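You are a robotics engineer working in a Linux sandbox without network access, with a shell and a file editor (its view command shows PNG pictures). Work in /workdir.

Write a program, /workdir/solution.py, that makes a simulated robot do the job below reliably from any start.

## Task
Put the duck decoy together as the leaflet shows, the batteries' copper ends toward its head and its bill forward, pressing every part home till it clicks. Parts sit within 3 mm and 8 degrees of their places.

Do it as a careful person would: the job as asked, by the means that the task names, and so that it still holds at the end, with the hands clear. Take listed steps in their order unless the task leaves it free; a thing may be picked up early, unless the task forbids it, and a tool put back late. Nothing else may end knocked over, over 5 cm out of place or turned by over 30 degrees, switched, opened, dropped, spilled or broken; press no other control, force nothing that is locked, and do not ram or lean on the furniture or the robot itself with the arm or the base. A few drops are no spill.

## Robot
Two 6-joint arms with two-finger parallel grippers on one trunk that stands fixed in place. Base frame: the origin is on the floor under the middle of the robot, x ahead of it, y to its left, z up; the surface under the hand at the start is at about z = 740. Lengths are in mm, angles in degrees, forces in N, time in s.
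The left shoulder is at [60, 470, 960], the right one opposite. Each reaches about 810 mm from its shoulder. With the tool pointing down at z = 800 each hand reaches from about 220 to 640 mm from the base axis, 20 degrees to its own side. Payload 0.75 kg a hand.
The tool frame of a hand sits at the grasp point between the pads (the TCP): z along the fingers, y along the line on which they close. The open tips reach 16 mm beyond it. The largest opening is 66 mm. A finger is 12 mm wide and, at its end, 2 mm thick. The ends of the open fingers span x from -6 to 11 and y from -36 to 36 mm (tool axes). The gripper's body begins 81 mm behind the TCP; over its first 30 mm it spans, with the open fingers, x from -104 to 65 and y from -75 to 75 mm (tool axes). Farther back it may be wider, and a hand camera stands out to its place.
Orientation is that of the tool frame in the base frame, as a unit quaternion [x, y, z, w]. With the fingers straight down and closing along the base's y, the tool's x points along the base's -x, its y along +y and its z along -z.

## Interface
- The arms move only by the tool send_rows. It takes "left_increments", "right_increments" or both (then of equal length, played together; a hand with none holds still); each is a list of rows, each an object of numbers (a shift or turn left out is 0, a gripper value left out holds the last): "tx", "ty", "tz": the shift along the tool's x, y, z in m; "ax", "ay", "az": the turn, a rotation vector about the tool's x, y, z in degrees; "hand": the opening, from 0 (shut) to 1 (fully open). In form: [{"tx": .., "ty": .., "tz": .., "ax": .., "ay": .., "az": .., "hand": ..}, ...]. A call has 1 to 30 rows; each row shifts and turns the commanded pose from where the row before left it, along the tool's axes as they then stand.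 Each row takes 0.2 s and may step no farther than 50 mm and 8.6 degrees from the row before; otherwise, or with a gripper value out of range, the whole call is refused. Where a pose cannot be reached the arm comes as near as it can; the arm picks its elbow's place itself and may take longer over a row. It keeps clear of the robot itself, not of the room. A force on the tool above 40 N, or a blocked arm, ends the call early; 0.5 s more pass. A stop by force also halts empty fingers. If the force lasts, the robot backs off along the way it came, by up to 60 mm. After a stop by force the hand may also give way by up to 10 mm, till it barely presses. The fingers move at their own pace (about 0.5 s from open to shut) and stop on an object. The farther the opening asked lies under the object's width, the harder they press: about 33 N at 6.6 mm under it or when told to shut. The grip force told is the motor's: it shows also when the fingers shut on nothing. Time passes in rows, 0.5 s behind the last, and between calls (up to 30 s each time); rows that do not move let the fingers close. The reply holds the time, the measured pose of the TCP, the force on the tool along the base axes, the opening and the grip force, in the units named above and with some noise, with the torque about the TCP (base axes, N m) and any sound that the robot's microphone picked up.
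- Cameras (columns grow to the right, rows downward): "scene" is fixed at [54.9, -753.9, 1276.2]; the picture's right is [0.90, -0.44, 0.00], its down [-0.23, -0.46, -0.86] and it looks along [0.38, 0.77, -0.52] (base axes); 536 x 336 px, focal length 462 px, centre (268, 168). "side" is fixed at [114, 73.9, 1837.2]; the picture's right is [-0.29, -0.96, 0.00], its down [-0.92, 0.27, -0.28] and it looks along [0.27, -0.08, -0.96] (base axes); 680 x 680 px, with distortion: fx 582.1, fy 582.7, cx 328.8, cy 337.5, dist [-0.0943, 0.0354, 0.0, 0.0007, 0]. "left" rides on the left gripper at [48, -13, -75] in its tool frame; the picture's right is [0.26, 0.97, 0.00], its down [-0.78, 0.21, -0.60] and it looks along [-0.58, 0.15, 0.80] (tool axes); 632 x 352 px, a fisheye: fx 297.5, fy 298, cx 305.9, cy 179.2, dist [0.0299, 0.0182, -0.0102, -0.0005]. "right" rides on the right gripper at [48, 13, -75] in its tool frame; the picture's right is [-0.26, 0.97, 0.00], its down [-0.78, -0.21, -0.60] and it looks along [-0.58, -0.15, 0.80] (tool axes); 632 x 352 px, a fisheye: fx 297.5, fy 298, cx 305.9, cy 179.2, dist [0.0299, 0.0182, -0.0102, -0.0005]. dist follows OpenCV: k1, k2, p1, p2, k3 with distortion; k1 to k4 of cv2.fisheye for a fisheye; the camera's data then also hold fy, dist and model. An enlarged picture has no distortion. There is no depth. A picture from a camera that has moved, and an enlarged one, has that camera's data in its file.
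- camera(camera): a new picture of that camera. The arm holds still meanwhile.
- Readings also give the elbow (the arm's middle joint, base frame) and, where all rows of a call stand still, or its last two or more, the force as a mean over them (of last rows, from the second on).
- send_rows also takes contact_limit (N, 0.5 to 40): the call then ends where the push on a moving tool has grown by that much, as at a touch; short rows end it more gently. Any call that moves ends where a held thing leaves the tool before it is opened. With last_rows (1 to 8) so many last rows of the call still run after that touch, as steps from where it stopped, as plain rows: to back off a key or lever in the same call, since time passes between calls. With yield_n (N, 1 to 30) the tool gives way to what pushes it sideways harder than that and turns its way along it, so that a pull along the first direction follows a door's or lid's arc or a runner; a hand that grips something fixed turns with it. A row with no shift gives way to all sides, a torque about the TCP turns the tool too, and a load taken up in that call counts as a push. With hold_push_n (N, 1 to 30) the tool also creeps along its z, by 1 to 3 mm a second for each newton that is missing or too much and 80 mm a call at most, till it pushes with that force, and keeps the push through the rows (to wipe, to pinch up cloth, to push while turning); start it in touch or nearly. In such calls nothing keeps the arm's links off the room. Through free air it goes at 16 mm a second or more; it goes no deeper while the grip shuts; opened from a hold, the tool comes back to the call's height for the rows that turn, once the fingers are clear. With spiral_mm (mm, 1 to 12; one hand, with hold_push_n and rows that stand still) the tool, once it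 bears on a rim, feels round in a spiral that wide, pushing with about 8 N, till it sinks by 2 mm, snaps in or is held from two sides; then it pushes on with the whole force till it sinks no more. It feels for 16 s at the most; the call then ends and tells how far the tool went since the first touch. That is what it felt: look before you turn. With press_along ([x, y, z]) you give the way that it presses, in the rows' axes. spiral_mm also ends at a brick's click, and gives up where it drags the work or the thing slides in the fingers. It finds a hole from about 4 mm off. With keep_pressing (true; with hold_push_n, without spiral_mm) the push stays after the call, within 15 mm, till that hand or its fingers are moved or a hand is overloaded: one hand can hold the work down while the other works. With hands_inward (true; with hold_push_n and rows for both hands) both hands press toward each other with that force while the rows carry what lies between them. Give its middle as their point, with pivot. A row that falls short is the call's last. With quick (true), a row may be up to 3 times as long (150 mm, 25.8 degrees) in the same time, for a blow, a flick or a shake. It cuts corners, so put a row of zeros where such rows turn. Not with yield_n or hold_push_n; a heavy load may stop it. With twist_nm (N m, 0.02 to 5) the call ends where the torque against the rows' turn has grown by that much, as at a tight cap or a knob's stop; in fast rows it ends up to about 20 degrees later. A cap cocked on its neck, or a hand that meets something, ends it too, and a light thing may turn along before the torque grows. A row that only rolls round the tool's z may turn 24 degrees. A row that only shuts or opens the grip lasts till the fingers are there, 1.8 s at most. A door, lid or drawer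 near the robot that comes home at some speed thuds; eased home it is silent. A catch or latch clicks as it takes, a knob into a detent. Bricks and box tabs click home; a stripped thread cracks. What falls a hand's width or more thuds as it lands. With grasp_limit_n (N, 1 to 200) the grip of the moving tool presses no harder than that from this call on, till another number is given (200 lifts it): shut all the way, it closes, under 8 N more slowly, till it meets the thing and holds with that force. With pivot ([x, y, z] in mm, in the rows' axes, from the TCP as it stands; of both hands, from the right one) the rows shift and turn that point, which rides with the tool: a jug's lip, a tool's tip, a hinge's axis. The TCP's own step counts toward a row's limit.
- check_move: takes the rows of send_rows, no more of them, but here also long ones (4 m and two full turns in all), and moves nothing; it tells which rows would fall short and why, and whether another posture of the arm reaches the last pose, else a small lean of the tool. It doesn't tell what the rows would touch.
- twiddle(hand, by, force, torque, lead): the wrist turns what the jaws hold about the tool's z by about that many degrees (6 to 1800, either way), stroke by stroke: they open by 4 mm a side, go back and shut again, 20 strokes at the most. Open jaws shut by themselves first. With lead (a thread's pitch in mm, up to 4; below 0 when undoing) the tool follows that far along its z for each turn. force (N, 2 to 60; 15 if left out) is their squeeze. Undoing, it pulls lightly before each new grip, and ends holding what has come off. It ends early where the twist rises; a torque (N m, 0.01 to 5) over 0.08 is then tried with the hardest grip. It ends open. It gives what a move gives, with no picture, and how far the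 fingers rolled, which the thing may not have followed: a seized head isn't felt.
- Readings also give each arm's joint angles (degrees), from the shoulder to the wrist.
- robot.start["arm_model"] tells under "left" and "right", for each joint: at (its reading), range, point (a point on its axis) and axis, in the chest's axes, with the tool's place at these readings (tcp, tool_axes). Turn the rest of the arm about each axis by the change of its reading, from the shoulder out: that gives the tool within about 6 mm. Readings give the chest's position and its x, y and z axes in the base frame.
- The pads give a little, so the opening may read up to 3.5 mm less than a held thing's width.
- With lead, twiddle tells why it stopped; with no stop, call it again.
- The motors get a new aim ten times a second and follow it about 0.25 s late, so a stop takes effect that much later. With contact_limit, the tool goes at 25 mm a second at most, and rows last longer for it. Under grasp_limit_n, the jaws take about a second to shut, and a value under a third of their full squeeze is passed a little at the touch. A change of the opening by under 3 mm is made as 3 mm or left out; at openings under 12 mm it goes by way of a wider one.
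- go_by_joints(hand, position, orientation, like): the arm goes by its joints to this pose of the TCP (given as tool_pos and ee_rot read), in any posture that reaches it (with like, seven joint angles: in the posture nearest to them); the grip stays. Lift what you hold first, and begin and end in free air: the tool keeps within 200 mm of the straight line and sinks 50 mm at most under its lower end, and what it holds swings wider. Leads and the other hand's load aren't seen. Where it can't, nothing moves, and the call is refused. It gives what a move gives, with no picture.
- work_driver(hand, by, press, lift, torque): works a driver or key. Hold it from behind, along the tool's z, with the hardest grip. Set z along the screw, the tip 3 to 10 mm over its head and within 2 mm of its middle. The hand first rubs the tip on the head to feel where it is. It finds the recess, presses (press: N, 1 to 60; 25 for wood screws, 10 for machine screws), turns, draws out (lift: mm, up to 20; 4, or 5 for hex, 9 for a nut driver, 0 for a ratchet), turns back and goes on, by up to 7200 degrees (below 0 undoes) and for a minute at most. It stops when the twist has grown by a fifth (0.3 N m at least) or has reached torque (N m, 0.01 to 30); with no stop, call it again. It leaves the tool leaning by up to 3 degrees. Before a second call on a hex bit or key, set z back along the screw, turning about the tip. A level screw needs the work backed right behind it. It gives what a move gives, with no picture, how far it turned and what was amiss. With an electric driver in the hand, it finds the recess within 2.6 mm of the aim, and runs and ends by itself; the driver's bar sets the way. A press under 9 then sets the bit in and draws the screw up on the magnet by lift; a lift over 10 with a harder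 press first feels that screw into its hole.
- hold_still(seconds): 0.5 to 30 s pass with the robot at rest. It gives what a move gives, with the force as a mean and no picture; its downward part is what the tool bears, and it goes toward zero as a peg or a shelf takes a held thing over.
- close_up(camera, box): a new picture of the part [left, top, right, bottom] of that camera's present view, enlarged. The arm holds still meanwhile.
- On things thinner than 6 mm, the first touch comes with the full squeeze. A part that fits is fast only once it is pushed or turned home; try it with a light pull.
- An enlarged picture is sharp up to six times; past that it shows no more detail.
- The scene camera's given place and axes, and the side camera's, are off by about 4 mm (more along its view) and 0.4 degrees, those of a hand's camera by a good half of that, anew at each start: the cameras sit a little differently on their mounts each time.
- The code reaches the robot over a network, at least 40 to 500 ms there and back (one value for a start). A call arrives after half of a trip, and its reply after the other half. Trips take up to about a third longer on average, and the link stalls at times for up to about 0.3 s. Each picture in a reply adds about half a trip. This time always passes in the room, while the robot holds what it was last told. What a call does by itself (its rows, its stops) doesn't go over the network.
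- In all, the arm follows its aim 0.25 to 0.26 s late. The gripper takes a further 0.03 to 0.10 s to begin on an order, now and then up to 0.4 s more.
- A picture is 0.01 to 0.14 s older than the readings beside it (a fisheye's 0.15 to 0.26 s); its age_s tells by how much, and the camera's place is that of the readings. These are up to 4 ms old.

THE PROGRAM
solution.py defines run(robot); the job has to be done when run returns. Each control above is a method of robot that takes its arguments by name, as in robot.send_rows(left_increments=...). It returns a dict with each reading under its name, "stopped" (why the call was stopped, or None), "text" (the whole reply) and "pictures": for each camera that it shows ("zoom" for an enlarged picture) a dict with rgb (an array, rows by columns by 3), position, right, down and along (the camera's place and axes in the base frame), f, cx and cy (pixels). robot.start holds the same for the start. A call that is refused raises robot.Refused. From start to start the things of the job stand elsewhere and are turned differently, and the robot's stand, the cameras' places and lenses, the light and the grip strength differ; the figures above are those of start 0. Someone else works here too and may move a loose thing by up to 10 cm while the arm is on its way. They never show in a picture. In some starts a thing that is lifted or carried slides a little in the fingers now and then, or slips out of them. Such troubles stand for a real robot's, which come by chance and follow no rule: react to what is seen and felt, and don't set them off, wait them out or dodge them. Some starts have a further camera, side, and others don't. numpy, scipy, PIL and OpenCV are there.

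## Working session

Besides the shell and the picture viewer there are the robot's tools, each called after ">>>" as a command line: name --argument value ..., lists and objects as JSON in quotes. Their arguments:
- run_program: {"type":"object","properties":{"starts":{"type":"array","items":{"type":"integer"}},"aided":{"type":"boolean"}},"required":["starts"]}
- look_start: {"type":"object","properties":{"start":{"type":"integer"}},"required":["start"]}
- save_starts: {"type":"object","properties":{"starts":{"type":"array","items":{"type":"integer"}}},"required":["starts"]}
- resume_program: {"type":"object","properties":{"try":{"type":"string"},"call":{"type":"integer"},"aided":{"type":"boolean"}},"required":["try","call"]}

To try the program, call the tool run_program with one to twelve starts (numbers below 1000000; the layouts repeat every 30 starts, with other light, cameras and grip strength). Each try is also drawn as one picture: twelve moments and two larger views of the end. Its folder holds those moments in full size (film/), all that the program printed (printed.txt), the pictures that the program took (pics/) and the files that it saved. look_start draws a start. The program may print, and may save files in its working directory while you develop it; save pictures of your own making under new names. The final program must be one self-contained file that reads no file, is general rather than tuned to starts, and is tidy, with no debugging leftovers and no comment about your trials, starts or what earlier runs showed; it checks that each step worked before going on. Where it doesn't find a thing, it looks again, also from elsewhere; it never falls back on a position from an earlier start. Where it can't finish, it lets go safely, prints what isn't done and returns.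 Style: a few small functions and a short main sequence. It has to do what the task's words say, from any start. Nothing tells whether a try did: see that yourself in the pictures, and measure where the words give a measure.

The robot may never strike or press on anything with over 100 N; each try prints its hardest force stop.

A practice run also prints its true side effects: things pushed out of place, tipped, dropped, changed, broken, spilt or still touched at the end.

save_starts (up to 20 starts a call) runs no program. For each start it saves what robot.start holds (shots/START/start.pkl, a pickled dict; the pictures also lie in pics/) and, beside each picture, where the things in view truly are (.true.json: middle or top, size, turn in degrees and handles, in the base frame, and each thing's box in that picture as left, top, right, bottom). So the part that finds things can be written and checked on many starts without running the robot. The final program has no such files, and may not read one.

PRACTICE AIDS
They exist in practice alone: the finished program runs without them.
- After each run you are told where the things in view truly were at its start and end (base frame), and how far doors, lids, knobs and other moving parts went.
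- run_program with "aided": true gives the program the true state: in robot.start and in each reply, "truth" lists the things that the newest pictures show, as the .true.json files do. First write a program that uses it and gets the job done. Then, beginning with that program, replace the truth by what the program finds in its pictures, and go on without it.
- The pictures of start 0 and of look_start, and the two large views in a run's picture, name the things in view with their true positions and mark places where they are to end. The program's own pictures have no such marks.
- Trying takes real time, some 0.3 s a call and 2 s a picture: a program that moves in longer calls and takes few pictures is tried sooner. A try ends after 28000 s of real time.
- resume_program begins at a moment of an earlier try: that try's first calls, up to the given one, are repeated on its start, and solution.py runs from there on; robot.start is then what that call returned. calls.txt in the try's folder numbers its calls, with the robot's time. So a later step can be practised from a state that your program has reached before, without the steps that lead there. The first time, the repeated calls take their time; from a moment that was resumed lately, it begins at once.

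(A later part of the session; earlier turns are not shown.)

```bash
cd /workdir/src; cat a_geometry.py b_vision.py
```

```text
"""Assembles the duck decoy: batteries, receiver, hatch, head and wings, in the leaflet's order.

Lengths are in mm and angles in degrees. A pose is a 4 x 4 matrix, in the base frame unless it says otherwise.
"""
from collections import namedtuple
from functools import lru_cache
from itertools import product

import cv2
import numpy as np
from scipy.ndimage import gaussian_filter1d
from scipy.optimize import least_squares
from scipy.sparse.csgraph import dijkstra
from scipy.spatial import ConvexHull
from scipy.spatial.transform import Rotation


class Trouble(Exception):
    """A step did not work."""


# ---------------------------------------------------------------- poses

def pose(R=np.eye(3), p=(0, 0, 0)):
    T = np.eye(4)
    T[:3, :3], T[:3, 3] = R, p
    return T


def shift(x=0., y=0., z=0.):
    return pose(p=(x, y, z))


def turn(x=0., y=0., z=0.):
    return pose(cv2.Rodrigues(np.radians([x, y, z], dtype=float))[0])


def inv(T):
    return pose(T[:3, :3].T, -T[:3, :3].T @ T[:3, 3])


def carry(T, points):
    return np.asarray(points, float) @ T[:3, :3].T + T[:3, 3]


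def unit(v):
    return v / np.maximum(np.linalg.norm(v, axis=-1, keepdims=True), 1e-9)


def nudge(T, d):
    """T shifted by d[:3] and turned about its own origin by d[3:], both along the outer axes."""
    return pose(turn(*d[3:])[:3, :3] @ T[:3, :3], T[:3, 3] + d[:3])


def gap(A, B):
    """The nudge that takes B to A."""
    return np.r_[A[:3, 3] - B[:3, 3], np.degrees(Rotation.from_matrix(A[:3, :3] @ B[:3, :3].T).as_rotvec())]


def apart(A, B):
    """Distance and angle between two poses."""
    return np.linalg.norm(gap(A, B).reshape(2, 3), axis=1)


# ---------------------------------------------------------------- shapes

def box(x, y, z):
    return np.array(list(product(x, y, z)), float)


def rect(x, y, z):
    return box(x, y, [z])[[0, 2, 3, 1]]


def ring(axis, centre, a, b=None, n=28):
    """A circle or ellipse round the axis 0, 1 or 2."""
    t = np.linspace(0, 2 * np.pi, n, endpoint=False)
    return np.roll(np.c_[a * np.cos(t), (b or a) * np.sin(t), 0 * t], axis + 1, axis=1) + centre


def rod(axis, centre, ends, radius):
    return np.vstack([ring(axis, centre + np.eye(3)[axis] * end, radius) for end in ends])


class Solid:
    """A convex body. With a tint, its outline is looked for in pictures."""

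    def __init__(self, points, tint=None):
        hull = ConvexHull(points)
        self.points, self.faces, self.tint = hull.points[hull.vertices], hull.points[hull.simplices], tint
        self.planes = np.unique(hull.equations.round(4), axis=0)
        self.low, self.high = hull.min_bound, hull.max_bound

    def hides(self, eye, points, slack):
        a = self.planes[:, :3] @ eye + self.planes[:, 3] + slack
        b = (points - eye) @ self.planes[:, :3].T
        t = -a / np.where(np.abs(b) < 1e-9, 1e-9, b)
        return np.where(b < 0, t, 0).max(1) < np.minimum(np.where(b >= 0, t, 1).min(1), 1)

    def distance(self, points, limit):
        near = points[np.all((points > self.low - limit) & (points < self.high + limit), axis=1)]
        return (near @ self.planes[:, :3].T + self.planes[:, 3]).max(1).min(initial=limit)


class Shape:
    """Convex solids and, for the cameras, closed lines (points, tint) on them."""

    def __init__(self, solids, lines=()):
        self.solids, self.lines = solids, list(lines)
        self.points = np.vstack([s.points for s in solids])
        self.middle = (self.points.min(0) + self.points.max(0)) / 2
        self.radius = np.linalg.norm(self.points - self.middle, axis=1).max()

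    @lru_cache(None)
    def skin(self, spacing=9.):
        """Points all over the surface."""
        found = []
        for face in np.vstack([s.faces for s in self.solids]):
            n = int(np.linalg.norm(face - np.roll(face, 1, 0), axis=1).max() / spacing * 1.5) + 1
            found.append(np.array([(i, j, n - i - j) for i in range(n + 1) for j in range(n + 1 - i)]) @ face / n)
        found = np.vstack(found)
        found = found[np.argsort(-np.linalg.norm(found - self.middle, axis=1))]
        return found[np.unique(np.floor(found / spacing), axis=0, return_index=True)[1]]

    def distance(self, T, points, limit):
        """How near the points come to the shape at pose T, up to limit; below 0 is inside."""
        points = carry(inv(T), points)
        points = points[np.linalg.norm(points - self.middle, axis=1) < self.radius + limit]
        return min(s.distance(points, limit) for s in self.solids) if len(points) else limit

    def hides(self, T, eye, points, slack=.3):
        eye, points = carry(inv(T), eye), carry(inv(T), points)
        return np.any([s.hides(eye, points, slack) for s in self.solids], axis=0)

    def edges(self, view, T, spacing=5.):
        """Visible edge points (shape's frame), with their outward normals in the picture and their tints."""
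        lines, found = list(self.lines), []
        for s in self.solids:
            if s.tint:
                outline = cv2.convexHull(np.float32(view.pixels(carry(T, s.points))), returnPoints=False)
                lines.append((s.points[outline[:, 0]], s.tint))
        for P, tint in lines:
            P = np.vstack([P, P[:1]])
            u = view.pixels(carry(T, P))
            step = np.diff(u, axis=0)
            sense = np.sign(np.sum(u[:-1, 0] * step[:, 1] - u[:-1, 1] * step[:, 0]))
            run = np.r_[0, np.cumsum(np.minimum(np.linalg.norm(step, axis=1), 900))]
            at = np.arange(spacing / 2, run[-1], spacing)
            k = np.searchsorted(run, at) - 1
            X = P[k] + (P[k + 1] - P[k]) * ((at - run[k]) / (run[k + 1] - run[k]))[:, None]
            found.append(np.c_[X, unit(step[k])[:, ::-1] * [sense, -sense], np.tile(tint, (len(k), 1))])
        found = np.vstack(found)
        found = found[view.shows(carry(T, found[:, :3]))]
        found = found[~self.hides(T, view.eye, carry(T, found[:, :3]))]
        return found[:, :3], found[:, 3:5], found[:, 5:]


# ---------------------------------------------------------------- seeing

class View:
    """An enlarged picture of a hand's camera, with the things that may cover others in it."""

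    def __init__(self, picture, arm, covers=()):
        u, _, v = np.linalg.svd(np.c_[picture["right"], picture["down"], picture["along"]])
        self.arm, self.read, self.covers = arm, arm.read, list(covers)
        self.mount = inv(arm.forward(arm.read)) @ pose(u @ v, picture["position"])
        self.f, self.centre = picture["f"], np.array([picture["cx"], picture["cy"]]) - .5
        self.image, self.hand = np.sqrt(np.float32(picture["rgb"]) + 10), hand_shape(round(arm.width))
        self.place()

    def poses(self, error):
        """True poses of the tool and the camera, given the arm's errors."""
        tool = self.arm.forward(self.read + error[:6])
        return tool, tool @ nudge(self.mount, error[6:])

    def place(self):
        self.tool, self.camera = self.poses(self.arm.error)
        self.eye, self.inward = self.camera[:3, 3], inv(self.camera)

    def pixels(self, points):
        X = carry(self.inward, points)
        return X[..., :2] / np.maximum(X[..., 2:], 5) * self.f + self.centre

    def rays(self, pixels):
        xy = (np.asarray(pixels) - self.centre) / self.f
        return unit(np.concatenate([xy, np.ones_like(xy[..., :1])], axis=-1)) @ self.camera[:3, :3].T

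    def shows(self, points):
        u = self.pixels(points)
        seen = np.all((u > 3) & (u < np.array(self.image.shape[1::-1]) - 4), axis=1)
        for shape, T in self.covers + [(self.hand, self.tool)]:
            seen[seen] = ~shape.hides(T, self.eye, points[seen], -1.)
        return seen & (carry(self.inward, points)[:, 2] > 15)

    def crossings(self, u, normal, tint, reach):
        """Places and strengths of the colour steps met within reach pixels along each normal."""
        t = np.arange(-reach - 4, reach + 5)[:, None]
        strips = [np.float32(u[:, None] + s * normal[:, None, ::-1] * [1, -1] + t * normal[:, None])
                  for s in (-1.5, 0, 1.5)]
        colour = np.mean([cv2.remap(self.image, m, None, cv2.INTER_LINEAR, None, cv2.BORDER_REPLICATE)
                          for m in strips], axis=0)
        fall = -gaussian_filter1d(colour, 1., axis=1, order=1)[:, 3:-3]
        fall = np.where(tint.any(1)[:, None], (fall * tint[:, None]).sum(2), np.linalg.norm(fall, axis=2))
        a, b, c = fall[:, :-2], fall[:, 1:-1], fall[:, 2:]
        peak = (b > a) & (b >= c) & (b > .06)
        at = np.arange(-reach, reach + 1) + np.where(peak, .5 * (a - c) / np.minimum(a - 2 * b + c, -1e-6), 0)
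        return at, np.where(peak, b / (np.abs(b) + .25), 0)


class Match(namedtuple("Match", "pose share count")):
    """A fitted pose, with the share of its edge points that the pictures show, and their number."""
    score = property(lambda self: (self.share - .5) * self.count)


def fit(shape, views, guess, spread, reaches=(16, 8, 4, 3)):
    """Draws the shape's edges onto those in the views.

    spread says how far the guess may be off, in mm along and degrees about the base axes.
    """
    T, prior = guess, np.diag(1 / np.array(spread, float) ** 2)
    for reach in reaches:
        rows = []
        for view in views:
            X, normal, tint = shape.edges(view, T)
            if len(X):
                u = view.pixels(carry(T, X))
                slope = [((view.pixels(carry(nudge(T, d), X)) - u) * normal).sum(1) * 100 for d in np.eye(6) / 100]
                rows.append((np.transpose(slope), *view.crossings(u, normal, tint, reach + 2)))
        if not rows:
            return Match(guess, 0., 0)
        J, at, strength = (np.vstack(column) for column in zip(*rows))
        step, each = np.zeros(6), np.arange(len(J))
        for blur in np.geomspace(reach * .7, max(.9, reach * .2), 6):
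            likely = strength * np.exp(-.5 * ((at - (J @ step)[:, None]) / blur) ** 2)
            weight, aim = likely.max(1) / max(blur, 1.5) ** 2, at[each, likely.argmax(1)]
            step = np.linalg.solve(J.T @ (J * weight[:, None]) + prior, J.T @ (weight * aim) - prior @ gap(T, guess))
        T = nudge(T, step)
    return Match(T, np.mean(likely.max(1) > .15), len(J))


def best_fit(shape, views, guesses, spread):
    return max((fit(shape, views, T, spread) for T in guesses), key=lambda m: m.score, default=Match(None, 0., 0))


def search(shape, view, guesses, radius, keep=3, level=False):
    """Slides each guess over the picture by up to radius mm; gives the poses that match best.

    They are swung about the camera, or with level shifted at their height.
    """
    scale = view.f / np.linalg.norm(carry(guesses[0], shape.middle) - view.eye)
    coarse = int(np.clip(shape.radius * scale / 12, 2, 6))
    blur, n, found = max(1., coarse * .35), int(radius * scale / coarse) + 1, []
    smooth = cv2.GaussianBlur(view.image, (0, 0), blur)
    gx, gy = (cv2.Sobel(smooth, -1, *d, scale=blur / 8) for d in ((1, 0), (0, 1)))
    energy = np.sum(gx * gx + gy * gy, axis=2) + .03

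    @lru_cache(None)
    def response(sector, tint):
        fall = -cv2.addWeighted(gx, np.cos(sector * np.pi / 8), gy, np.sin(sector * np.pi / 8), 0)
        along = np.maximum(fall @ np.float32(tint), 0) if any(tint) else np.linalg.norm(fall, axis=2)
        match = cv2.dilate((along ** 2 / energy) ** 2, np.ones((coarse + 1, coarse + 1)))[::coarse, ::coarse]
        return np.pad(match - match.mean(), n + 1)

    for T in guesses:
        X, normal, tint = shape.edges(view, T, 2. * coarse)
        if len(X) >= 8:
            cells = np.rint(view.pixels(carry(T, X)) / coarse).astype(int) + 1
            sectors = np.rint(np.arctan2(normal[:, 1], normal[:, 0]) * 8 / np.pi).astype(int) % 16
            score = sum(response(s, tuple(t))[y:y + 2 * n + 1, x:x + 2 * n + 1]
                        for (x, y), s, t in zip(cells, sectors, tint)) / len(X)
            slide = (np.array(np.unravel_index(score.argmax(), score.shape)[::-1]) - n) * coarse
            middle = carry(T, shape.middle)
            was, now = view.rays(view.pixels(middle) + [[0, 0], slide])
            swing = shift(*view.eye) @ turn(*np.degrees(np.cross(was, now))) @ shift(*-view.eye)
            move = shift(*(now / now[2] - was / was[2]) * (middle - view.eye)[2]) if level else swing
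            found.append((score.max(), move @ T))
    return [T for _, T in sorted(found, key=lambda f: -f[0])[:keep]]
```

```bash
cd /workdir/src; cat c_models.py d_arm.py
```

```text
# ---------------------------------------------------------------- what the things look like

# A tint is the change of colour from outside an edge to inside it.
LIGHT, DARK, RED, ANY = (.58, .58, .58), (-.58, -.58, -.58), (.8, -.5, -.3), (0, 0, 0)
COPPER, YELLOW, GREEN, BLUE = (.8, -.2, -.6), (.45, .35, -.8), (-.75, .65, .1), (-.6, -.6, .5)
TABLE = -126  # the table's top in the duck's frame


@lru_cache(None)
def hand_shape(width):
    """Fingers at this opening, rail, cameras and wrist, in the tool frame."""
    w = width / 2
    finger = np.vstack([rect((-2.8, 7.4), (w, w + 1), 16), rect((-16.7, 15.8), (w + 3, w + 19.4), -25),
                        rect((-26, 28), (w + 3, w + 27), -50), rect((-26, 28), (w + 3, w + 27), -70)])
    return Shape([Solid(finger), Solid(finger * [1, -1, 1])] + [Solid(box(*sides)) for sides in (
        ((-20, 20), (-75, 75), (-92, -70)), ((52, 65), (-26, 26), (-95, -78)),
        ((-110, -45), (-25, 25), (-130, -84)), ((-38, 25), (-28, 28), (-230, -92)))])


@lru_cache(None)
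def hand_points(width):
    """Points on the hand, close together on the fingers' ends."""
    fine = Shape(hand_shape(width).solids[:2]).skin(4.)
    return np.vstack([fine[fine[:, 2] > -28], hand_shape(width).skin(14.)])


def duck_shape():
    """The body, from the middle of the bay's rim, x toward the breast."""
    ribs = [(-156, 4, -6, -14), (-120, 32, -5, -45), (-74, 51, -4, -80), (-30, 59, -4, -92), (30, 61, -4, -96),
            (74, 56, -4, -93), (110, 43, -8, -84), (135, 24, -20, -68), (146, 4, -38, -48)]
    hull = np.vstack([ring(0, (x, 0, (top + low) / 2), wide, (top - low) / 2, 12) for x, wide, top, low in ribs])
    x, y = hull[:, 0], hull[:, 1]
    flank = np.vstack([hull[(abs(x) <= 74) & (y > 31)], box((-74, 74), (31, 34), (-80, 0))])
    solids = [Solid(flank), Solid(flank * [1, -1, 1]), Solid(hull[x <= -74]), Solid(hull[x >= 74]),
              Solid(box((71, 74), (-34, 34), (-35, 0))), Solid(box((-74, -71), (-34, 34), (-35, 0))),
              Solid(box((-74, 74), (-34, 34), (-90, -36))), Solid(rod(2, (107, 0, 0), (-20, 1.4), 18.2)),
              Solid(box((-62, 92), (-52, 52), (TABLE, TABLE + 6)))]
    for side in (1, -1):
        solids += [Solid(rod(1, (37.2, 0, -41.8), (side * 56, side * 71.8), 9.9), DARK),
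                   Solid(rod(1, (37.2, 0, -41.8), (side * 71, side * 88.8), 3.9), ANY)]
    lines = [(rect((-71, 71), (-31, 31), 0), DARK), (ring(2, (107, 0, 1.8), 11.3), DARK),
             (ring(2, (107, 0, 1.8), 18.5), ANY), (rect((66.3, 70.3), (-9, 9), -7), LIGHT),
             (rect((-41.9, -37.9), (-9, 9), -7), LIGHT), (rect((-66.7, -46.9), (-15.9, 15.9), -23.6), LIGHT),
             (rect((-19, -4.6), (19.8, 22.6), -33.3), LIGHT), (rect((-27.6, 3.9), (-5.7, 5.7), -30), LIGHT),
             (rect((24.3, 55.9), (-5.7, 5.7), -30), LIGHT), (rect((47.8, 62.2), (19.8, 22.6), -33.3), RED),
             (rect((53.6, 56.4), (14, 28.4), -33.3), RED)]
    lines += [(rect((-58, -55.6), (y - .8, y + .8), -33.1), LIGHT) for y in (-7.5, -2.5, 2.5, 7.5)]
    return Shape(solids, lines)


def head_shape():
    """From the middle of the collar's underside, x toward the bill."""
    ball = np.vstack([ring(0, (np.sin(a), 0, 0), np.cos(a), n=24) for a in np.radians(range(-84, 85, 12))])
    bill = [ring(0, (26, 0, 39.4), 12.3, 11.1), ring(0, (70.8, 0, 28.1), 4.4, 3.9), ring(0, (73.8, 0, 27.6), 2.1)]
    return Shape([Solid(ball * [31.2, 20.3, 22.7] + [6.2, 0, 40.2], GREEN), Solid(np.vstack(bill), YELLOW),
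                  Solid(np.r_[ring(2, (0, 0, 5), 17.5), ring(2, (0, 0, 32), 14.5)], GREEN),
                  Solid(rod(2, (0, 0, 0), (0, 5), 18.3), LIGHT),
                  Solid(np.r_[rod(2, (0, 0, 0), (-14, 0), 10.9), ring(2, (0, 0, -16), 8.9)], DARK)],
                 [(ring(1, (18, y, 47), 3), DARK) for y in (-18.4, 18.4)])


def hatch_shape():
    """From the middle of the plate's underside."""
    chevron = np.array([(-.8, 28, 3.7), (8.1, 0, 3.7), (-.8, -28, 3.7), (.8, -28, 3.7), (9.7, 0, 3.7), (.8, 28, 3.7)])
    return Shape([Solid(box((-75, 75), (-35, 35), (0, 2.9))), Solid(box((-70, 70), (-30, 30), (-7, 0))),
                  Solid(box((-23.5, 23.5), (-6, 6), (3, 18)))],
                 [(rect((-75, 75), (-35, 35), 3), ANY), (rect((-23.4, 23.4), (-5.7, 5.7), 18.2), ANY)]
                 + [((chevron + [x, 0, 0]) * [end, 1, 1], DARK) for x in (28, 42, 56) for end in (1, -1)])


def wing_shape():
    """From the hub's mouth, y toward the tip, z out of the brown side."""
    outline = [(8.4, 34), (29.4, 47), (40.4, 73), (41.4, 119), (35.4, 166), (21.4, 199), (7.4, 215), (-.6, 219),
               (-8.6, 217), (-14.6, 211), (-29.6, 184), (-39.6, 145), (-42.6, 95), (-36.6, 58), (-8.6, 34)]
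    return Shape([Solid(np.r_[rod(1, (0, 0, 0), (0, 42.4), 7.8), ring(1, (0, 52, 0), 3)], DARK),
                  Solid([(x, y, z) for x, y in outline for z in (-1.7, 1.5)], ANY)],
                 [(rect((-37.3, -8.8), (58.7, 115.7), 1.7), BLUE)])


DUCK, HEAD, HATCH, WING = duck_shape(), head_shape(), hatch_shape(), wing_shape()
BATTERY = Shape([Solid(np.r_[rod(0, (0, 0, 0), (-24.4, 7), 12.9), ring(0, (-25, 0, 0), 12.3)], DARK),
                 Solid(np.r_[rod(0, (0, 0, 0), (7, 22.9), 12.9), ring(0, (23.5, 0, 0), 12.3)], COPPER)],
                [(ring(0, (-25.1, 0, 0), 10), LIGHT), (ring(0, (24.8, 0, 0), 3.5), ANY)])
RECEIVER = Shape([Solid(box((-6.8, 6.8), (-12.8, 12.8), (-12, 12)), YELLOW)], [(rect((-4, 4), (-9, 9), 12.5), DARK)])
LEAFLET = Shape([Solid(np.r_[rect((0, 193), (-210, 210), 0), rect((135, 139), (-210, 210), 265)])],
                [(np.array([(0, -210, 1), (0, 210, 1), (135, 210, 265), (135, -210, 265)]) + [-.5, 0, .3], ANY)])
# To keep clear of, in the duck's frame: the receiver's socket, the block, the wings' pads, the wall, the neighbours.
FIXTURES = Shape([Solid(box((115, 164), (-153, -104), (TABLE, TABLE + 22))),
                  Solid(box((420, 450), (-2000, 2000), (TABLE, 600)))]
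                 + [Solid(box(x, np.multiply(y, side), z)) for side in (1, -1) for x, y, z in (
                     ((-66.7, -46.9), (13.4, 15.9), (-36, -23.6)), ((-141, -71), (198, 305), (TABLE, TABLE + 17)),
                     ((-400, 450), (495, 2000), (TABLE, TABLE + 50)), ((145, 450), (600, 2000), (TABLE, 145)))])
# The robot's own stand, in the base frame.
STAND = Shape([Solid(box((-400, 185), (-640, 640), (700, 838)))]
              + [Solid(rod(2, (60, y, 0), (838, 1000), 85)) for y in (-470, 470)])


# ---------------------------------------------------------------- the arms

LOWEST, HIGHEST = np.array([-120, -90, 14, -172, 12, -172]), np.array([130, 69, 160, 172, 123, 172])
UPPER_ARM, FOREARM, HAND = np.array([59.55, 0, 300]), 300., 199.75
STIFFNESS = np.array([4, 6, 5, 1.6, 2.2, 1.6])  # N m a degree
WIDEST = 66.


def about_y(angle):
    c, s = np.cos(np.radians(angle)), np.sin(np.radians(angle))
    return np.array([[c, 0, s], [0, 1, 0], [-s, 0, c]])


def about_z(angle):
    c, s = np.cos(np.radians(angle)), np.sin(np.radians(angle))
    return np.array([[c, -s, 0], [s, c, 0], [0, 0, 1]])


class Arm:
    """One arm. Its joint angles q are the true ones: the readings plus the errors found by calibration."""

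    def __init__(self, robot, name):
        self.robot, self.name, self.side = robot, name, 1 if name == "right" else -1
        self.shoulder = np.array([60, -470 * self.side, 960.])
        self.error = np.zeros(12)  # of the six joints, then the nudge of the camera on its mount
        self.way = np.zeros(6)  # the way in which each joint last moved
        self.held, self.clicks, self.adrift = None, 0, True  # held is a part and its pose in the tool frame
        self.note(robot.start)
        self.aim, self.lens = self.read, robot.start["pictures"][name]
        self.mount = View(self.lens, self).mount

    q = property(lambda self: self.read + self.error[:6])
    tool = property(lambda self: self.forward(self.q))

    def links(self, q):
        """The elbow's place, the wrist's place and the tool's pose."""
        R = about_z(self.side * q[0]) @ about_y(q[1])
        elbow, R = self.shoulder + R @ UPPER_ARM, R @ about_y(q[2])
        wrist = elbow + FOREARM * R[:, 2]
        R = R @ about_z(self.side * q[3]) @ about_y(q[4]) @ about_z(self.side * q[5])
        return elbow, wrist, pose(R, wrist + HAND * R[:, 2])

    def forward(self, q):
        return self.links(q)[2]

    def joints(self, T):
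        """The joint angles for a tool pose, or for an array of them."""
        x, y, z = np.moveaxis(T[..., :3, 3] - HAND * T[..., :3, 2] - self.shoulder, -1, 0)
        upper, kink = np.linalg.norm(UPPER_ARM), np.arctan2(UPPER_ARM[0], UPPER_ARM[2])
        bend = np.arccos(np.clip((x * x + y * y + z * z - upper ** 2 - FOREARM ** 2) / (2 * upper * FOREARM), -1, 1))
        pan = np.arctan2(y, x)
        lean = np.arctan2(np.hypot(x, y), z) - np.arctan2(np.sin(bend), upper / FOREARM + np.cos(bend))
        x, y, z = np.moveaxis(T[..., :3, :3], (-2, -1), (0, 1))
        x, y = np.cos(pan) * x + np.sin(pan) * y, np.cos(pan) * y - np.sin(pan) * x
        x, z = np.cos(lean + bend) * x - np.sin(lean + bend) * z, np.cos(lean + bend) * z + np.sin(lean + bend) * x
        wrist = np.arctan2(y[2], x[2]), np.arccos(np.clip(z[2], -1, 1)), np.arctan2(z[1], -z[0])
        q = np.degrees(np.stack([pan, lean - kink, bend + kink, *wrist], axis=-1))
        return q * [self.side, 1, 1, self.side, 1, self.side]

    def spare(self, T):
        """How far the joints are from their limits at a tool pose; below 0 it is out of reach."""
        q = self.joints(T) - self.error[:6]
        return np.minimum((q - LOWEST) / [1, 1, 2.5, 1, 1, 1], HIGHEST - q).min(-1)

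    def note(self, reply):
        def reading(what):
            return reply[f"{self.name}_{what}"]
        self.read = self.joints(pose(Rotation.from_quat(reading("ee_rot")).as_matrix(), reading("tool_pos")))
        self.width, self.force, self.angles = reading("grip_width"), np.array(reading("force")), reading("joint angles")

    def send(self, rows):
        """Plays rows, and counts the clicks that are heard."""
        for k in range(0, len(rows), 30):
            reply = self.robot.send_rows(**{self.name + "_increments": rows[k:k + 30]})
            self.note(reply)
            self.clicks += any(sound in str(reply.get("heard")) for sound in ("snap", "click"))
            if reply["stopped"]:
                self.aim, self.adrift = self.read, True
                raise Trouble(f"the {self.name} arm was stopped: {reply['stopped']}")

    def anchor(self):
        """Makes the commanded pose known again, in free air."""
        T = self.forward(self.read)
        self.note(self.robot.go_by_joints(hand=self.name, position=T[:3, 3].tolist(), like=self.angles,
                                          orientation=Rotation.from_matrix(T[:3, :3]).as_quat().tolist()))
        self.aim, self.adrift = self.joints(T), False

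    def rows(self, aims, step):
        """The rows that take the commanded joint angles through these."""
        rows = []
        for aim in aims:
            n, excess = 1, 2
            while excess > 1:
                poses = [self.forward(q) for q in np.linspace(self.aim, aim, n + 1)]
                moves = np.array([gap(inv(A) @ B, np.eye(4)) for A, B in zip(poses, poses[1:])])
                excess = np.max(np.linalg.norm(moves.reshape(-1, 2, 3), axis=2) / [step, min(8, step / 4)])
                n = max(n + 1, int(n * excess))
            moves[:, :3] /= 1000
            rows += [dict(zip(("tx", "ty", "tz", "ax", "ay", "az"), move.tolist())) for move in moves]
            self.aim = aim
        return rows

    def slack(self, q):
        """By how much each joint sags under its command, and by how much friction holds it back."""
        elbow, wrist, _ = self.links(q)
        load = (np.hypot(*(elbow - self.shoulder)[:2]) * .6 + np.hypot(*(wrist - self.shoulder)[:2])) / 72
        return np.array([0, .2 + .15 * load, .4, 0, 0, 0]), np.array([.12, .2 + .1 * load, .35, .15, .2, .15])

    def move(self, path, step):
        """Moves through these joint angles, with commands that lead by the joints' sag and friction."""
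        aims, last = [], self.q
        for q in path:
            self.way = np.where(np.abs(q - last) > .15, np.sign(q - last), self.way)
            sag, friction = self.slack(q)
            aims.append(q - self.error[:6] - sag + self.way * friction)
            last = np.where(np.abs(q - last) > .15, q, last)
        self.send(self.rows(aims, step) + [{}])

    def line(self, T):
        """Joint angles along the straight way to T; what the hand holds turns about its own origin."""
        grip = self.held[1] if self.held else np.eye(4)
        start, way = self.tool @ grip, gap(T @ grip, self.tool @ grip)
        n = int(np.max(apart(T, self.tool) / [10, 4])) + 1
        poses = np.array([nudge(start, way * k / n) @ inv(grip) for k in range(n + 1)])
        if self.spare(poses[1:]).min() > -1 and np.abs(np.diff(self.joints(poses), axis=0)).max() < 25:
            return self.joints(poses[1:])

    def straight(self, T, step=15.):
        path = self.line(T)
        if path is None:
            raise Trouble(f"the {self.name} arm cannot go straight on from here")
        self.move(path, step)

    def settle(self, T, tolerance=.6):
        """Works off what friction has left of the way to T."""
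        goal = self.joints(T)
        for _ in range(7):
            if np.all(apart(self.tool, T) < [tolerance, tolerance]):
                break
            miss = goal - self.q
            miss *= np.abs(miss) > np.array([.05, .05, .06, .12, .12, .4]) * tolerance / .6
            back = np.sign(miss) * (np.sign(miss) != self.way) * self.slack(goal)[1]
            self.way = np.where(miss, np.sign(miss), self.way)
            self.send(self.rows([self.aim + miss + 1.2 * back], 30) + [{}])

    def lean(self, rest, point, force):
        """Leads the command rest by what makes the soft joints push on a point with this force."""
        at = carry(inv(self.tool), point)
        slopes = [(carry(self.forward(self.q + d / 100), at) - point) * 100 for d in np.eye(6)]
        self.send(self.rows([rest + np.degrees(slopes @ force) / 1000 / STIFFNESS], 6) + [{}])

    def grip(self, width):
        self.send([{"hand": min(width / WIDEST, 1.)}, {}])

    def look(self, point, radius, covers=()):
        """A view of the ball round a point."""
        X = carry(inv(self.tool @ self.mount), point)
        off = np.arctan2(np.hypot(*X[:2]), X[2])
        centre = unit(X[:2]) * off * (1 + .04 * off ** 2) * self.lens["f"] + [self.lens["cx"], self.lens["cy"]]
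        size, half = self.lens["rgb"].shape[1::-1], np.arctan(radius / np.linalg.norm(X)) * self.lens["f"]
        centre = np.clip(centre, 0, size)
        corners = np.clip([centre - half, centre + half], 0, size).astype(int)
        picture = self.robot.close_up(camera=self.name, box=corners.ravel().tolist())["pictures"]["zoom"]
        return View(picture, self, covers)
```

```bash
cd /workdir/src; cat e_bench.py f_parts.py g_plan.py
```

```text
# ---------------------------------------------------------------- the bench: where things are, and the free ways

class Bench:
    def __init__(self, robot):
        self.robot, self.arms = robot, [Arm(robot, "right"), Arm(robot, "left")]
        self.duck, self.leaflet, self.parts, self.sightings = None, None, [], []
        self.random = np.random.default_rng(0)

    @property
    def table(self):
        return self.duck[2, 3] + TABLE

    def things(self, *but):
        """Shapes and poses of all that stands or lies on the bench."""
        if self.duck is None:
            return []
        but += tuple(arm.held[0] for arm in self.arms if arm.held)
        stands = [self.leaflet] if self.leaflet is not None else [self.duck @ shift(145, y, TABLE) for y in (-90, 90)]
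        return ([(DUCK, self.duck), (FIXTURES, self.duck)] + [(LEAFLET, T) for T in stands]
                + [(part.shape, part.place.pose) for part in self.parts if part.place and part not in but])

    def room(self, points, *but, limit=30., table=True):
        """How near the points come to anything, up to limit."""
        if table:
            limit = min(limit, points[:, 2].min() - (1000 if self.duck is None else self.table))
        for shape, T in self.things(*but) + [(STAND, np.eye(4))]:
            limit = shape.distance(T, points, limit)
        return limit

    def clearance(self, arm, q, width=None, *but, limit=30.):
        """How near the arm's hand and forearm come to anything."""
        elbow, wrist, tool = arm.links(q)
        hand = carry(tool, hand_points(round(arm.width if width is None else width)))
        forearm = self.room(np.linspace(elbow, wrist, 10), *but, limit=limit + 40) - 40
        return self.room(hand, *but, limit=forearm)

    def all_clearance(self, arm, q, limit=30.):
        """The same with what the hand holds."""
        free = self.clearance(arm, q, limit=limit)
        if arm.held:
            part, grip = arm.held
            free = self.room(carry(arm.forward(q) @ grip, part.shape.skin()), limit=free)
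        return free

    def travel(self, arm, goal):
        """Takes the arm to these joint angles through free air."""
        if arm.adrift:
            arm.anchor()
        ends = [(arm.forward(q)[:3, 3], self.all_clearance(arm, q) - 2) for q in (arm.q, goal)]

        def free(q):
            need = min([25] + [room + .2 * np.linalg.norm(arm.forward(q)[:3, 3] - at) for at, room in ends])
            return self.all_clearance(arm, q) >= need

        for attempt in range(200):
            rise = np.outer(self.random.uniform(0, min(attempt * 4, 45), 2), [0, -1, 0, 0, 0, 0])
            vias = np.array([arm.q, goal]) + rise + self.random.normal(0, attempt / 10, (2, 6))
            stops = [arm.q, *np.clip(vias, LOWEST, HIGHEST), goal]
            path = [q for a, b in zip(stops, stops[1:])
                    for q in np.linspace(a, b, int(np.max(np.abs(b - a) / [2, 2, 2, 4, 4, 6])) + 2)[1:]]
            if all(free(path[k]) for k in self.random.permutation(len(path))):
                return arm.move(stops[1:], 45)
        raise Trouble(f"there is no free way for the {arm.name} arm")

    def use(self, arm):
        """Gets the other arm out of this one's way."""
        for other in self.arms:
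            if other is not arm and other.q[0] > -25:
                self.travel(other, np.array([-35, -20, 105, 0, 95, 0.]))
        return arm

    def viewpoints(self, arm, target, distances, slant=50, room=45, count=60):
        """Joint angles from which the arm's camera sees the target past its fingers."""
        found, ray = [], arm.mount[:3, :3] @ unit(np.array([0, -.33, 1]))
        for _ in range(3000):
            lean = turn(z=self.random.uniform(-180, 180)) @ turn(y=180 - slant * self.random.uniform() ** .5)
            camera = shift(*target) @ lean @ turn(z=self.random.uniform(-180, 180))
            camera = camera @ shift(z=-self.random.uniform(*distances))
            tool = camera @ turn(*np.degrees(np.cross(ray, [0, 0, 1]))) @ shift(*-arm.mount[:3, 3])
            if arm.spare(tool) > 5 and self.clearance(arm, arm.joints(tool), WIDEST, limit=room) >= room:
                if not any(shape.hides(T, camera[:3, 3], [target + [0, 0, 20]])[0] for shape, T in self.things()[:3]):
                    found.append(arm.joints(tool))
            if len(found) == count:
                break
        return found

    def view_from(self, arm, q, target, radius):
        self.travel(self.use(arm), q)
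        return arm.look(target, radius)

    def view_of(self, target, radius, distances, but=(), toward=np.zeros(3)):
        """A view of the target from a posture near the present one, if possible from the side toward."""
        for slant, arm in product((55 if toward.any() else 25, 60), self.arms[::1 if target[1] < 0 else -1]):
            spots = self.viewpoints(arm, target, distances, slant, 35, 12)
            if spots:
                eyes = unit(np.array([(arm.forward(q) @ arm.mount)[:3, 3] for q in spots]) - target)
                way = np.abs(spots - arm.q) @ [1, 1, 1, .5, .5, .3]
                self.travel(self.use(arm), spots[np.argmin(way - 400 * eyes @ toward)])
                return arm.look(target, radius, self.things(*but))
        raise Trouble("no camera gets a view of a place on the bench")

    def find_duck(self):
        """Looks over the bench until the body's bay shows."""
        for y, arm in product((-100, 200, -350, 400), self.arms):
            spots = y * arm.side < 150 and self.viewpoints(arm, np.array([450, y, 866]), (350, 430), 35, count=15)
            if spots:
                view = self.view_from(arm, min(spots, key=lambda q: np.abs(q - arm.q).sum()), (450, y, 866), 260)
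                guesses = [shift(x, y + dy, 866) @ turn(z=yaw)
                           for x, dy, yaw in product((380, 500), (-120, 0, 120), range(-15, 16, 5))]
                match = best_fit(DUCK, [view], search(DUCK, view, guesses, 110), [20, 20, 20, 5, 5, 5])
                if match.share > .55:
                    self.duck = shift(*match.pose[:2, 3], 866)
                    return self.calibrate(view, match.pose)
        raise Trouble("the duck's body is not in sight")

    def sight_duck(self, view):
        """Finds the duck in a view and learns from it."""
        axis = self.duck[:3, 3] - view.eye
        guesses = [nudge(self.duck, np.r_[0, 0, 0, unit(axis) * a]) for a in (-6, -3, 0, 3, 6)]
        match = best_fit(DUCK, [view], search(DUCK, view, guesses, np.linalg.norm(axis) / 7), [10, 10, 10, 4, 4, 4])
        print('  sight', view.arm.name, '%.2f' % match.share, match.count)  #dev
        if match.share > .55:
            self.calibrate(view, match.pose)

    def calibrate(self, view, seen):
        """Fits the duck's pose and both arms' errors to all sightings of the duck."""
        self.sightings.append((view, view.inward @ seen))
        usual = np.tile([.6, .6, .6, 2, 2, 3, 2, 2, 2, .25, .25, .25], 2)

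        def misfit(x):
            duck, errors = shift(*x[:3]) @ turn(z=x[3]), dict(zip(self.arms, x[4:].reshape(2, 12)))
            each = [gap(v.poses(errors[v.arm])[1] @ T, duck) / [.4, .4, .4, .25, .25, .25] for v, T in self.sightings]
            return np.r_[np.ravel(each), (x[2] - 866) / 2, x[4:] / usual]

        x = np.r_[self.duck[:3, 3], gap(self.duck, np.eye(4))[5], self.arms[0].error, self.arms[1].error]
        x = least_squares(misfit, x, loss="soft_l1", f_scale=2, max_nfev=12).x
        self.duck, self.arms[0].error, self.arms[1].error = shift(*x[:3]) @ turn(z=x[3]), x[4:16], x[16:]
        self.misfit = misfit(x)

    def learn_arm(self, arm):
        """Views the duck from postures as unlike as may be, which shows the arm's errors."""
        target = carry(self.duck, (15, 0, 0))
        spots = self.viewpoints(arm, target, (190, 330), count=120) or self.viewpoints(arm, target, (300, 450), 65)
        chosen = [arm.q]
        for _ in range(7 if spots else 0):
            chosen.append(max(spots, key=lambda q: np.linalg.norm((chosen - q) * [3, 2, 2, 1, 2, .5], axis=1).min()))
        for q in sorted(chosen[1:], key=lambda q: q[3]):
            self.sight_duck(self.view_from(arm, q, target, 110))
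        if sum(view.arm is arm for view, _ in self.sightings) < 4:
            raise Trouble(f"the {arm.name} hand's camera does not make out the duck")


# ---------------------------------------------------------------- the parts

UP = np.array([0, 0, 1.])
FAN = [turn(y=pitch) for pitch in range(-45, 46, 15)]
PLAY = 8  # the jaws open this much wider than a part
Grasp = namedtuple("Grasp", "tool width firm")  # tool is in the part's frame; only a firm grasp serves for fitting
# Where a part can be. In a seat or hole, out leads out of it; the part is past its mouth, and then clear, so far out.
Place = namedtuple("Place", "pose out mouth clear toll", defaults=(0 * UP, 0, 0, 0))


def grasps(frames, reach, width, firm=True):
    """The fingers come down each frame's z and close along its y, with their tips so far past its origin."""
    return [Grasp(F @ turn(y=180) @ turn(z=flip) @ shift(-2.3, 0, reach - 16), width, firm)
            for F in frames for flip in (0, 180)]


class Part:
    """A part with its grasps, its poses at rest on the table, and the turns that leave it the same (twins)."""

    def __init__(self, name, shape, tint, holds, rests, seat, twins=(np.eye(4),), loose=()):
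        self.name, self.shape, self.tint, self.seat, self.twins, self.loose = name, shape, tint, seat, twins, loose
        self.grasps = [g for g in holds if shape.distance(inv(g.tool), hand_points(g.width + PLAY), 2) >= 1.8]
        self.rests = [shift(z=-carry(T, shape.points)[:, 2].min()) @ T @ shift(*-shape.middle * [1, 1, 0]) for T in rests]
        self.place, self.views, self.firm, self.home = None, [], True, False


def battery(x):
    holds = grasps(FAN, 6, 26) + grasps([turn(z=90) @ F for F in FAN], 6, 50, False)
    return Part("battery", BATTERY, DARK, holds, [np.eye(4)], Place(shift(x, 0, -16.6), UP, 24, 48),
                [turn(x=roll) for roll in (0, -8, 8, -16, 16)])


def receiver():
    holds = grasps([shift(z=z) @ turn(y=pitch) for z in (0, 4) for pitch in range(-135, 136, 15)], 2, 26)
    holds += grasps([turn(y=face) @ turn(z=90) @ F for face in (-90, 90) for F in FAN], 2, 25, False)
    return Part("receiver", RECEIVER, YELLOW, holds, [turn(y=90), np.eye(4)], Place(shift(-56.8, 0, -21.5), UP, 11, 52),
                [np.eye(4), turn(z=180)])


def hatch():
    holds = [g for yaw, width in ((0, 12), (90, 47))
             for g in grasps([shift(z=12) @ turn(z=yaw) @ F for F in FAN], 4.5, width)]
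    return Part("hatch", HATCH, DARK, holds, [np.eye(4)], Place(np.eye(4), UP, 7, 30), [np.eye(4), turn(z=180)])


def head():
    neck = [shift(z=9.5) @ turn(z=side * around) @ turn(y=90 - min(rise, (around - 80) * .8))
            for side in (1, -1) for around in (60, 75, 90, 100, 110, 120, 135, 150) for rise in (-40, -20, 0, 20, 40)]
    holds = grasps(np.unique(neck, axis=0), 6, 35) + grasps([shift(6, 0, 40) @ F for F in FAN], 10, 41)
    holds += grasps([shift(46, 0, 34.4) @ turn(y=14) @ turn(x=side) @ F for side in (90, -90) for F in FAN], 6, 17, False)
    seat = Place(shift(107, 0, 1.8), UP, 16, 36)
    return Part("head", HEAD, GREEN, holds, [turn(x=87), turn(x=-87)], seat,
                loose=[seat._replace(pose=seat.pose @ turn(z=yaw)) for yaw in range(0, 360, 15)])


def wing(side):
    """The leaflet shows the left wing (side 1) brown side up, and the right one white side up."""
    hub = [shift(y=19) @ turn(y=roll) @ turn(x=pitch) @ turn(z=90)
           for roll in range(0, 360, 15) for pitch in (-30, -15, 0, 15) if abs(roll % 180 - 90) > 20]
    seat = Place(shift(37.2, side * 72.4, -41.8) @ turn(x=90 - side * 90), np.array([0, side, 0.]), 17, 36)
    return Part("wing", WING, BLUE, grasps(hub, 9, 15), [np.eye(4)], seat,
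                loose=[seat._replace(pose=seat.pose @ shift(y=3) @ turn(y=roll)) for roll in range(0, 360, 15)])


# ---------------------------------------------------------------- planning: which hand takes a part how, and where to

BACK = 60  # the hand comes at a part, and leaves it, from this far along its fingers


def in_base(bench, place, toll=0.):
    return place._replace(pose=bench.duck @ place.pose, out=bench.duck[:3, :3] @ place.out, toll=toll)


def free_spots(bench, part, count=500):
    """Places on the table where the part can be put down to be taken anew."""
    spots = []
    for x, y, yaw in bench.random.uniform([-150, -380, 0], [90, 380, 360], (count, 3)):
        T = bench.duck @ shift(x, y, TABLE) @ turn(z=yaw) @ part.rests[bench.random.integers(len(part.rests))]
        room = bench.room(carry(T, part.shape.skin(14.)), part, table=False)
        if room > 12 and x > part.shape.radius - 190:
            spots.append(Place(T, toll=(30 - room) / 6 + abs(y) / 200))
    return spots


def reach_costs(bench, arm, places, twins, holds):
    """The cost of each hold at each twin of each place, as far as the arm's joints and the table's top tell."""
    T = np.array([p.pose for p in places])[:, None, None] @ np.array(twins)[:, None] @ np.array([g.tool for g in holds])
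    lift = np.array([shift(*p.out * p.clear) for p in places])[:, None, None]
    spare = np.min([arm.spare(X) for X in (T, T @ shift(z=-BACK), lift @ T)], axis=0)
    corners = np.array([hand_shape(g.width + PLAY).points for g in holds])
    height = np.einsum("pthi,hni->pthn", T[..., 2, :3], corners).min(-1) + T[..., 2, 3] - bench.table
    fit_for = np.array([[g.firm or not p.mouth for g in holds] for p in places])[:, None]
    return np.where((spare > 2) & (height > .8) & fit_for, np.maximum(12 - spare, 0) ** 2 / 16, np.inf)


def room_cost(bench, part, arm, grasp, place, twin):
    """The cost of how near the hand comes to things when it takes or leaves the part at a place."""
    T = place.pose @ twin @ grasp.tool
    away = shift(*place.out * place.clear) @ T if place.clear else T @ shift(z=-BACK)
    room = bench.clearance(arm, arm.joints(T), grasp.width + PLAY, part, limit=8)
    for X in (T @ shift(z=-BACK / 2), T @ shift(z=-BACK), away):
        if room > .5:
            room = min(room, bench.clearance(arm, arm.joints(X), grasp.width + PLAY, part, limit=16) / 2)
    room = min(room, bench.room(carry(away @ inv(grasp.tool), part.shape.skin()), part, limit=8))
    return 12 / room - 1.5 if room > .5 else np.inf


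def cheapest_chain(bench, part, between):
    """Links the part's place, or the hand that has it, to its seat by holds and places in between."""
    holder = [arm for arm in bench.arms if arm.held]
    holds = part.grasps + [Grasp(inv(arm.held[1]), round(arm.width + 1), part.firm) for arm in holder]
    places = [in_base(bench, part.seat), part.place] + between
    cost = np.concatenate([reach_costs(bench, arm, places, part.twins, holds) for arm in bench.arms], axis=2)
    hands, n = list(product(bench.arms, holds)), len(places)
    start = n + len(holds) * (bench.arms.index(holder[0]) + 1) - 1 if holder else 1
    if holder:
        cost[:, :, len(holds) * (2 - bench.arms.index(holder[0])) - 1] = cost[1] = np.inf
    checked, graph = set(), np.zeros((n + len(hands),) * 2)
    tolls = np.array([[6 + place.toll / 2] for place in places])
    for _ in range(1500):
        graph[:n, n:] = cost.min(1) + tolls
        total, nearer = dijkstra(graph, directed=False, indices=0, return_predecessors=True)
        if np.isinf(total[start]):
            break
        chain = [start]
        while chain[-1]:
            chain.append(nearer[chain[-1]])
        links = [(min(pair), cost[min(pair), :, max(pair) - n].argmin(), max(pair) - n) for pair in zip(chain, chain[1:])]
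        if checked.issuperset(links):
            return total[start], [(*hands[h], places[p]._replace(pose=places[p].pose @ part.twins[t])) for p, t, h in links]
        for p, t, h in set(links) - checked:
            cost[p, t, h] += room_cost(bench, part, *hands[h], places[p], part.twins[t])
            checked.add((p, t, h))
    return np.inf, None


def plan(bench, part):
    """The steps (arm, grasp, place) by which the part is taken and put, in turn, till it is in its seat."""
    between = [in_base(bench, place, 2.) for place in part.loose]
    cost, steps = cheapest_chain(bench, part, between)
    if cost > (40 if part.loose else 26):
        cost, steps = min((cost, steps), cheapest_chain(bench, part, between + free_spots(bench, part)), key=lambda c: c[0])
    if steps is None:
        raise Trouble(f"no hand can take the {part.name} to its seat")
    bench.cost = cost
    return steps
```

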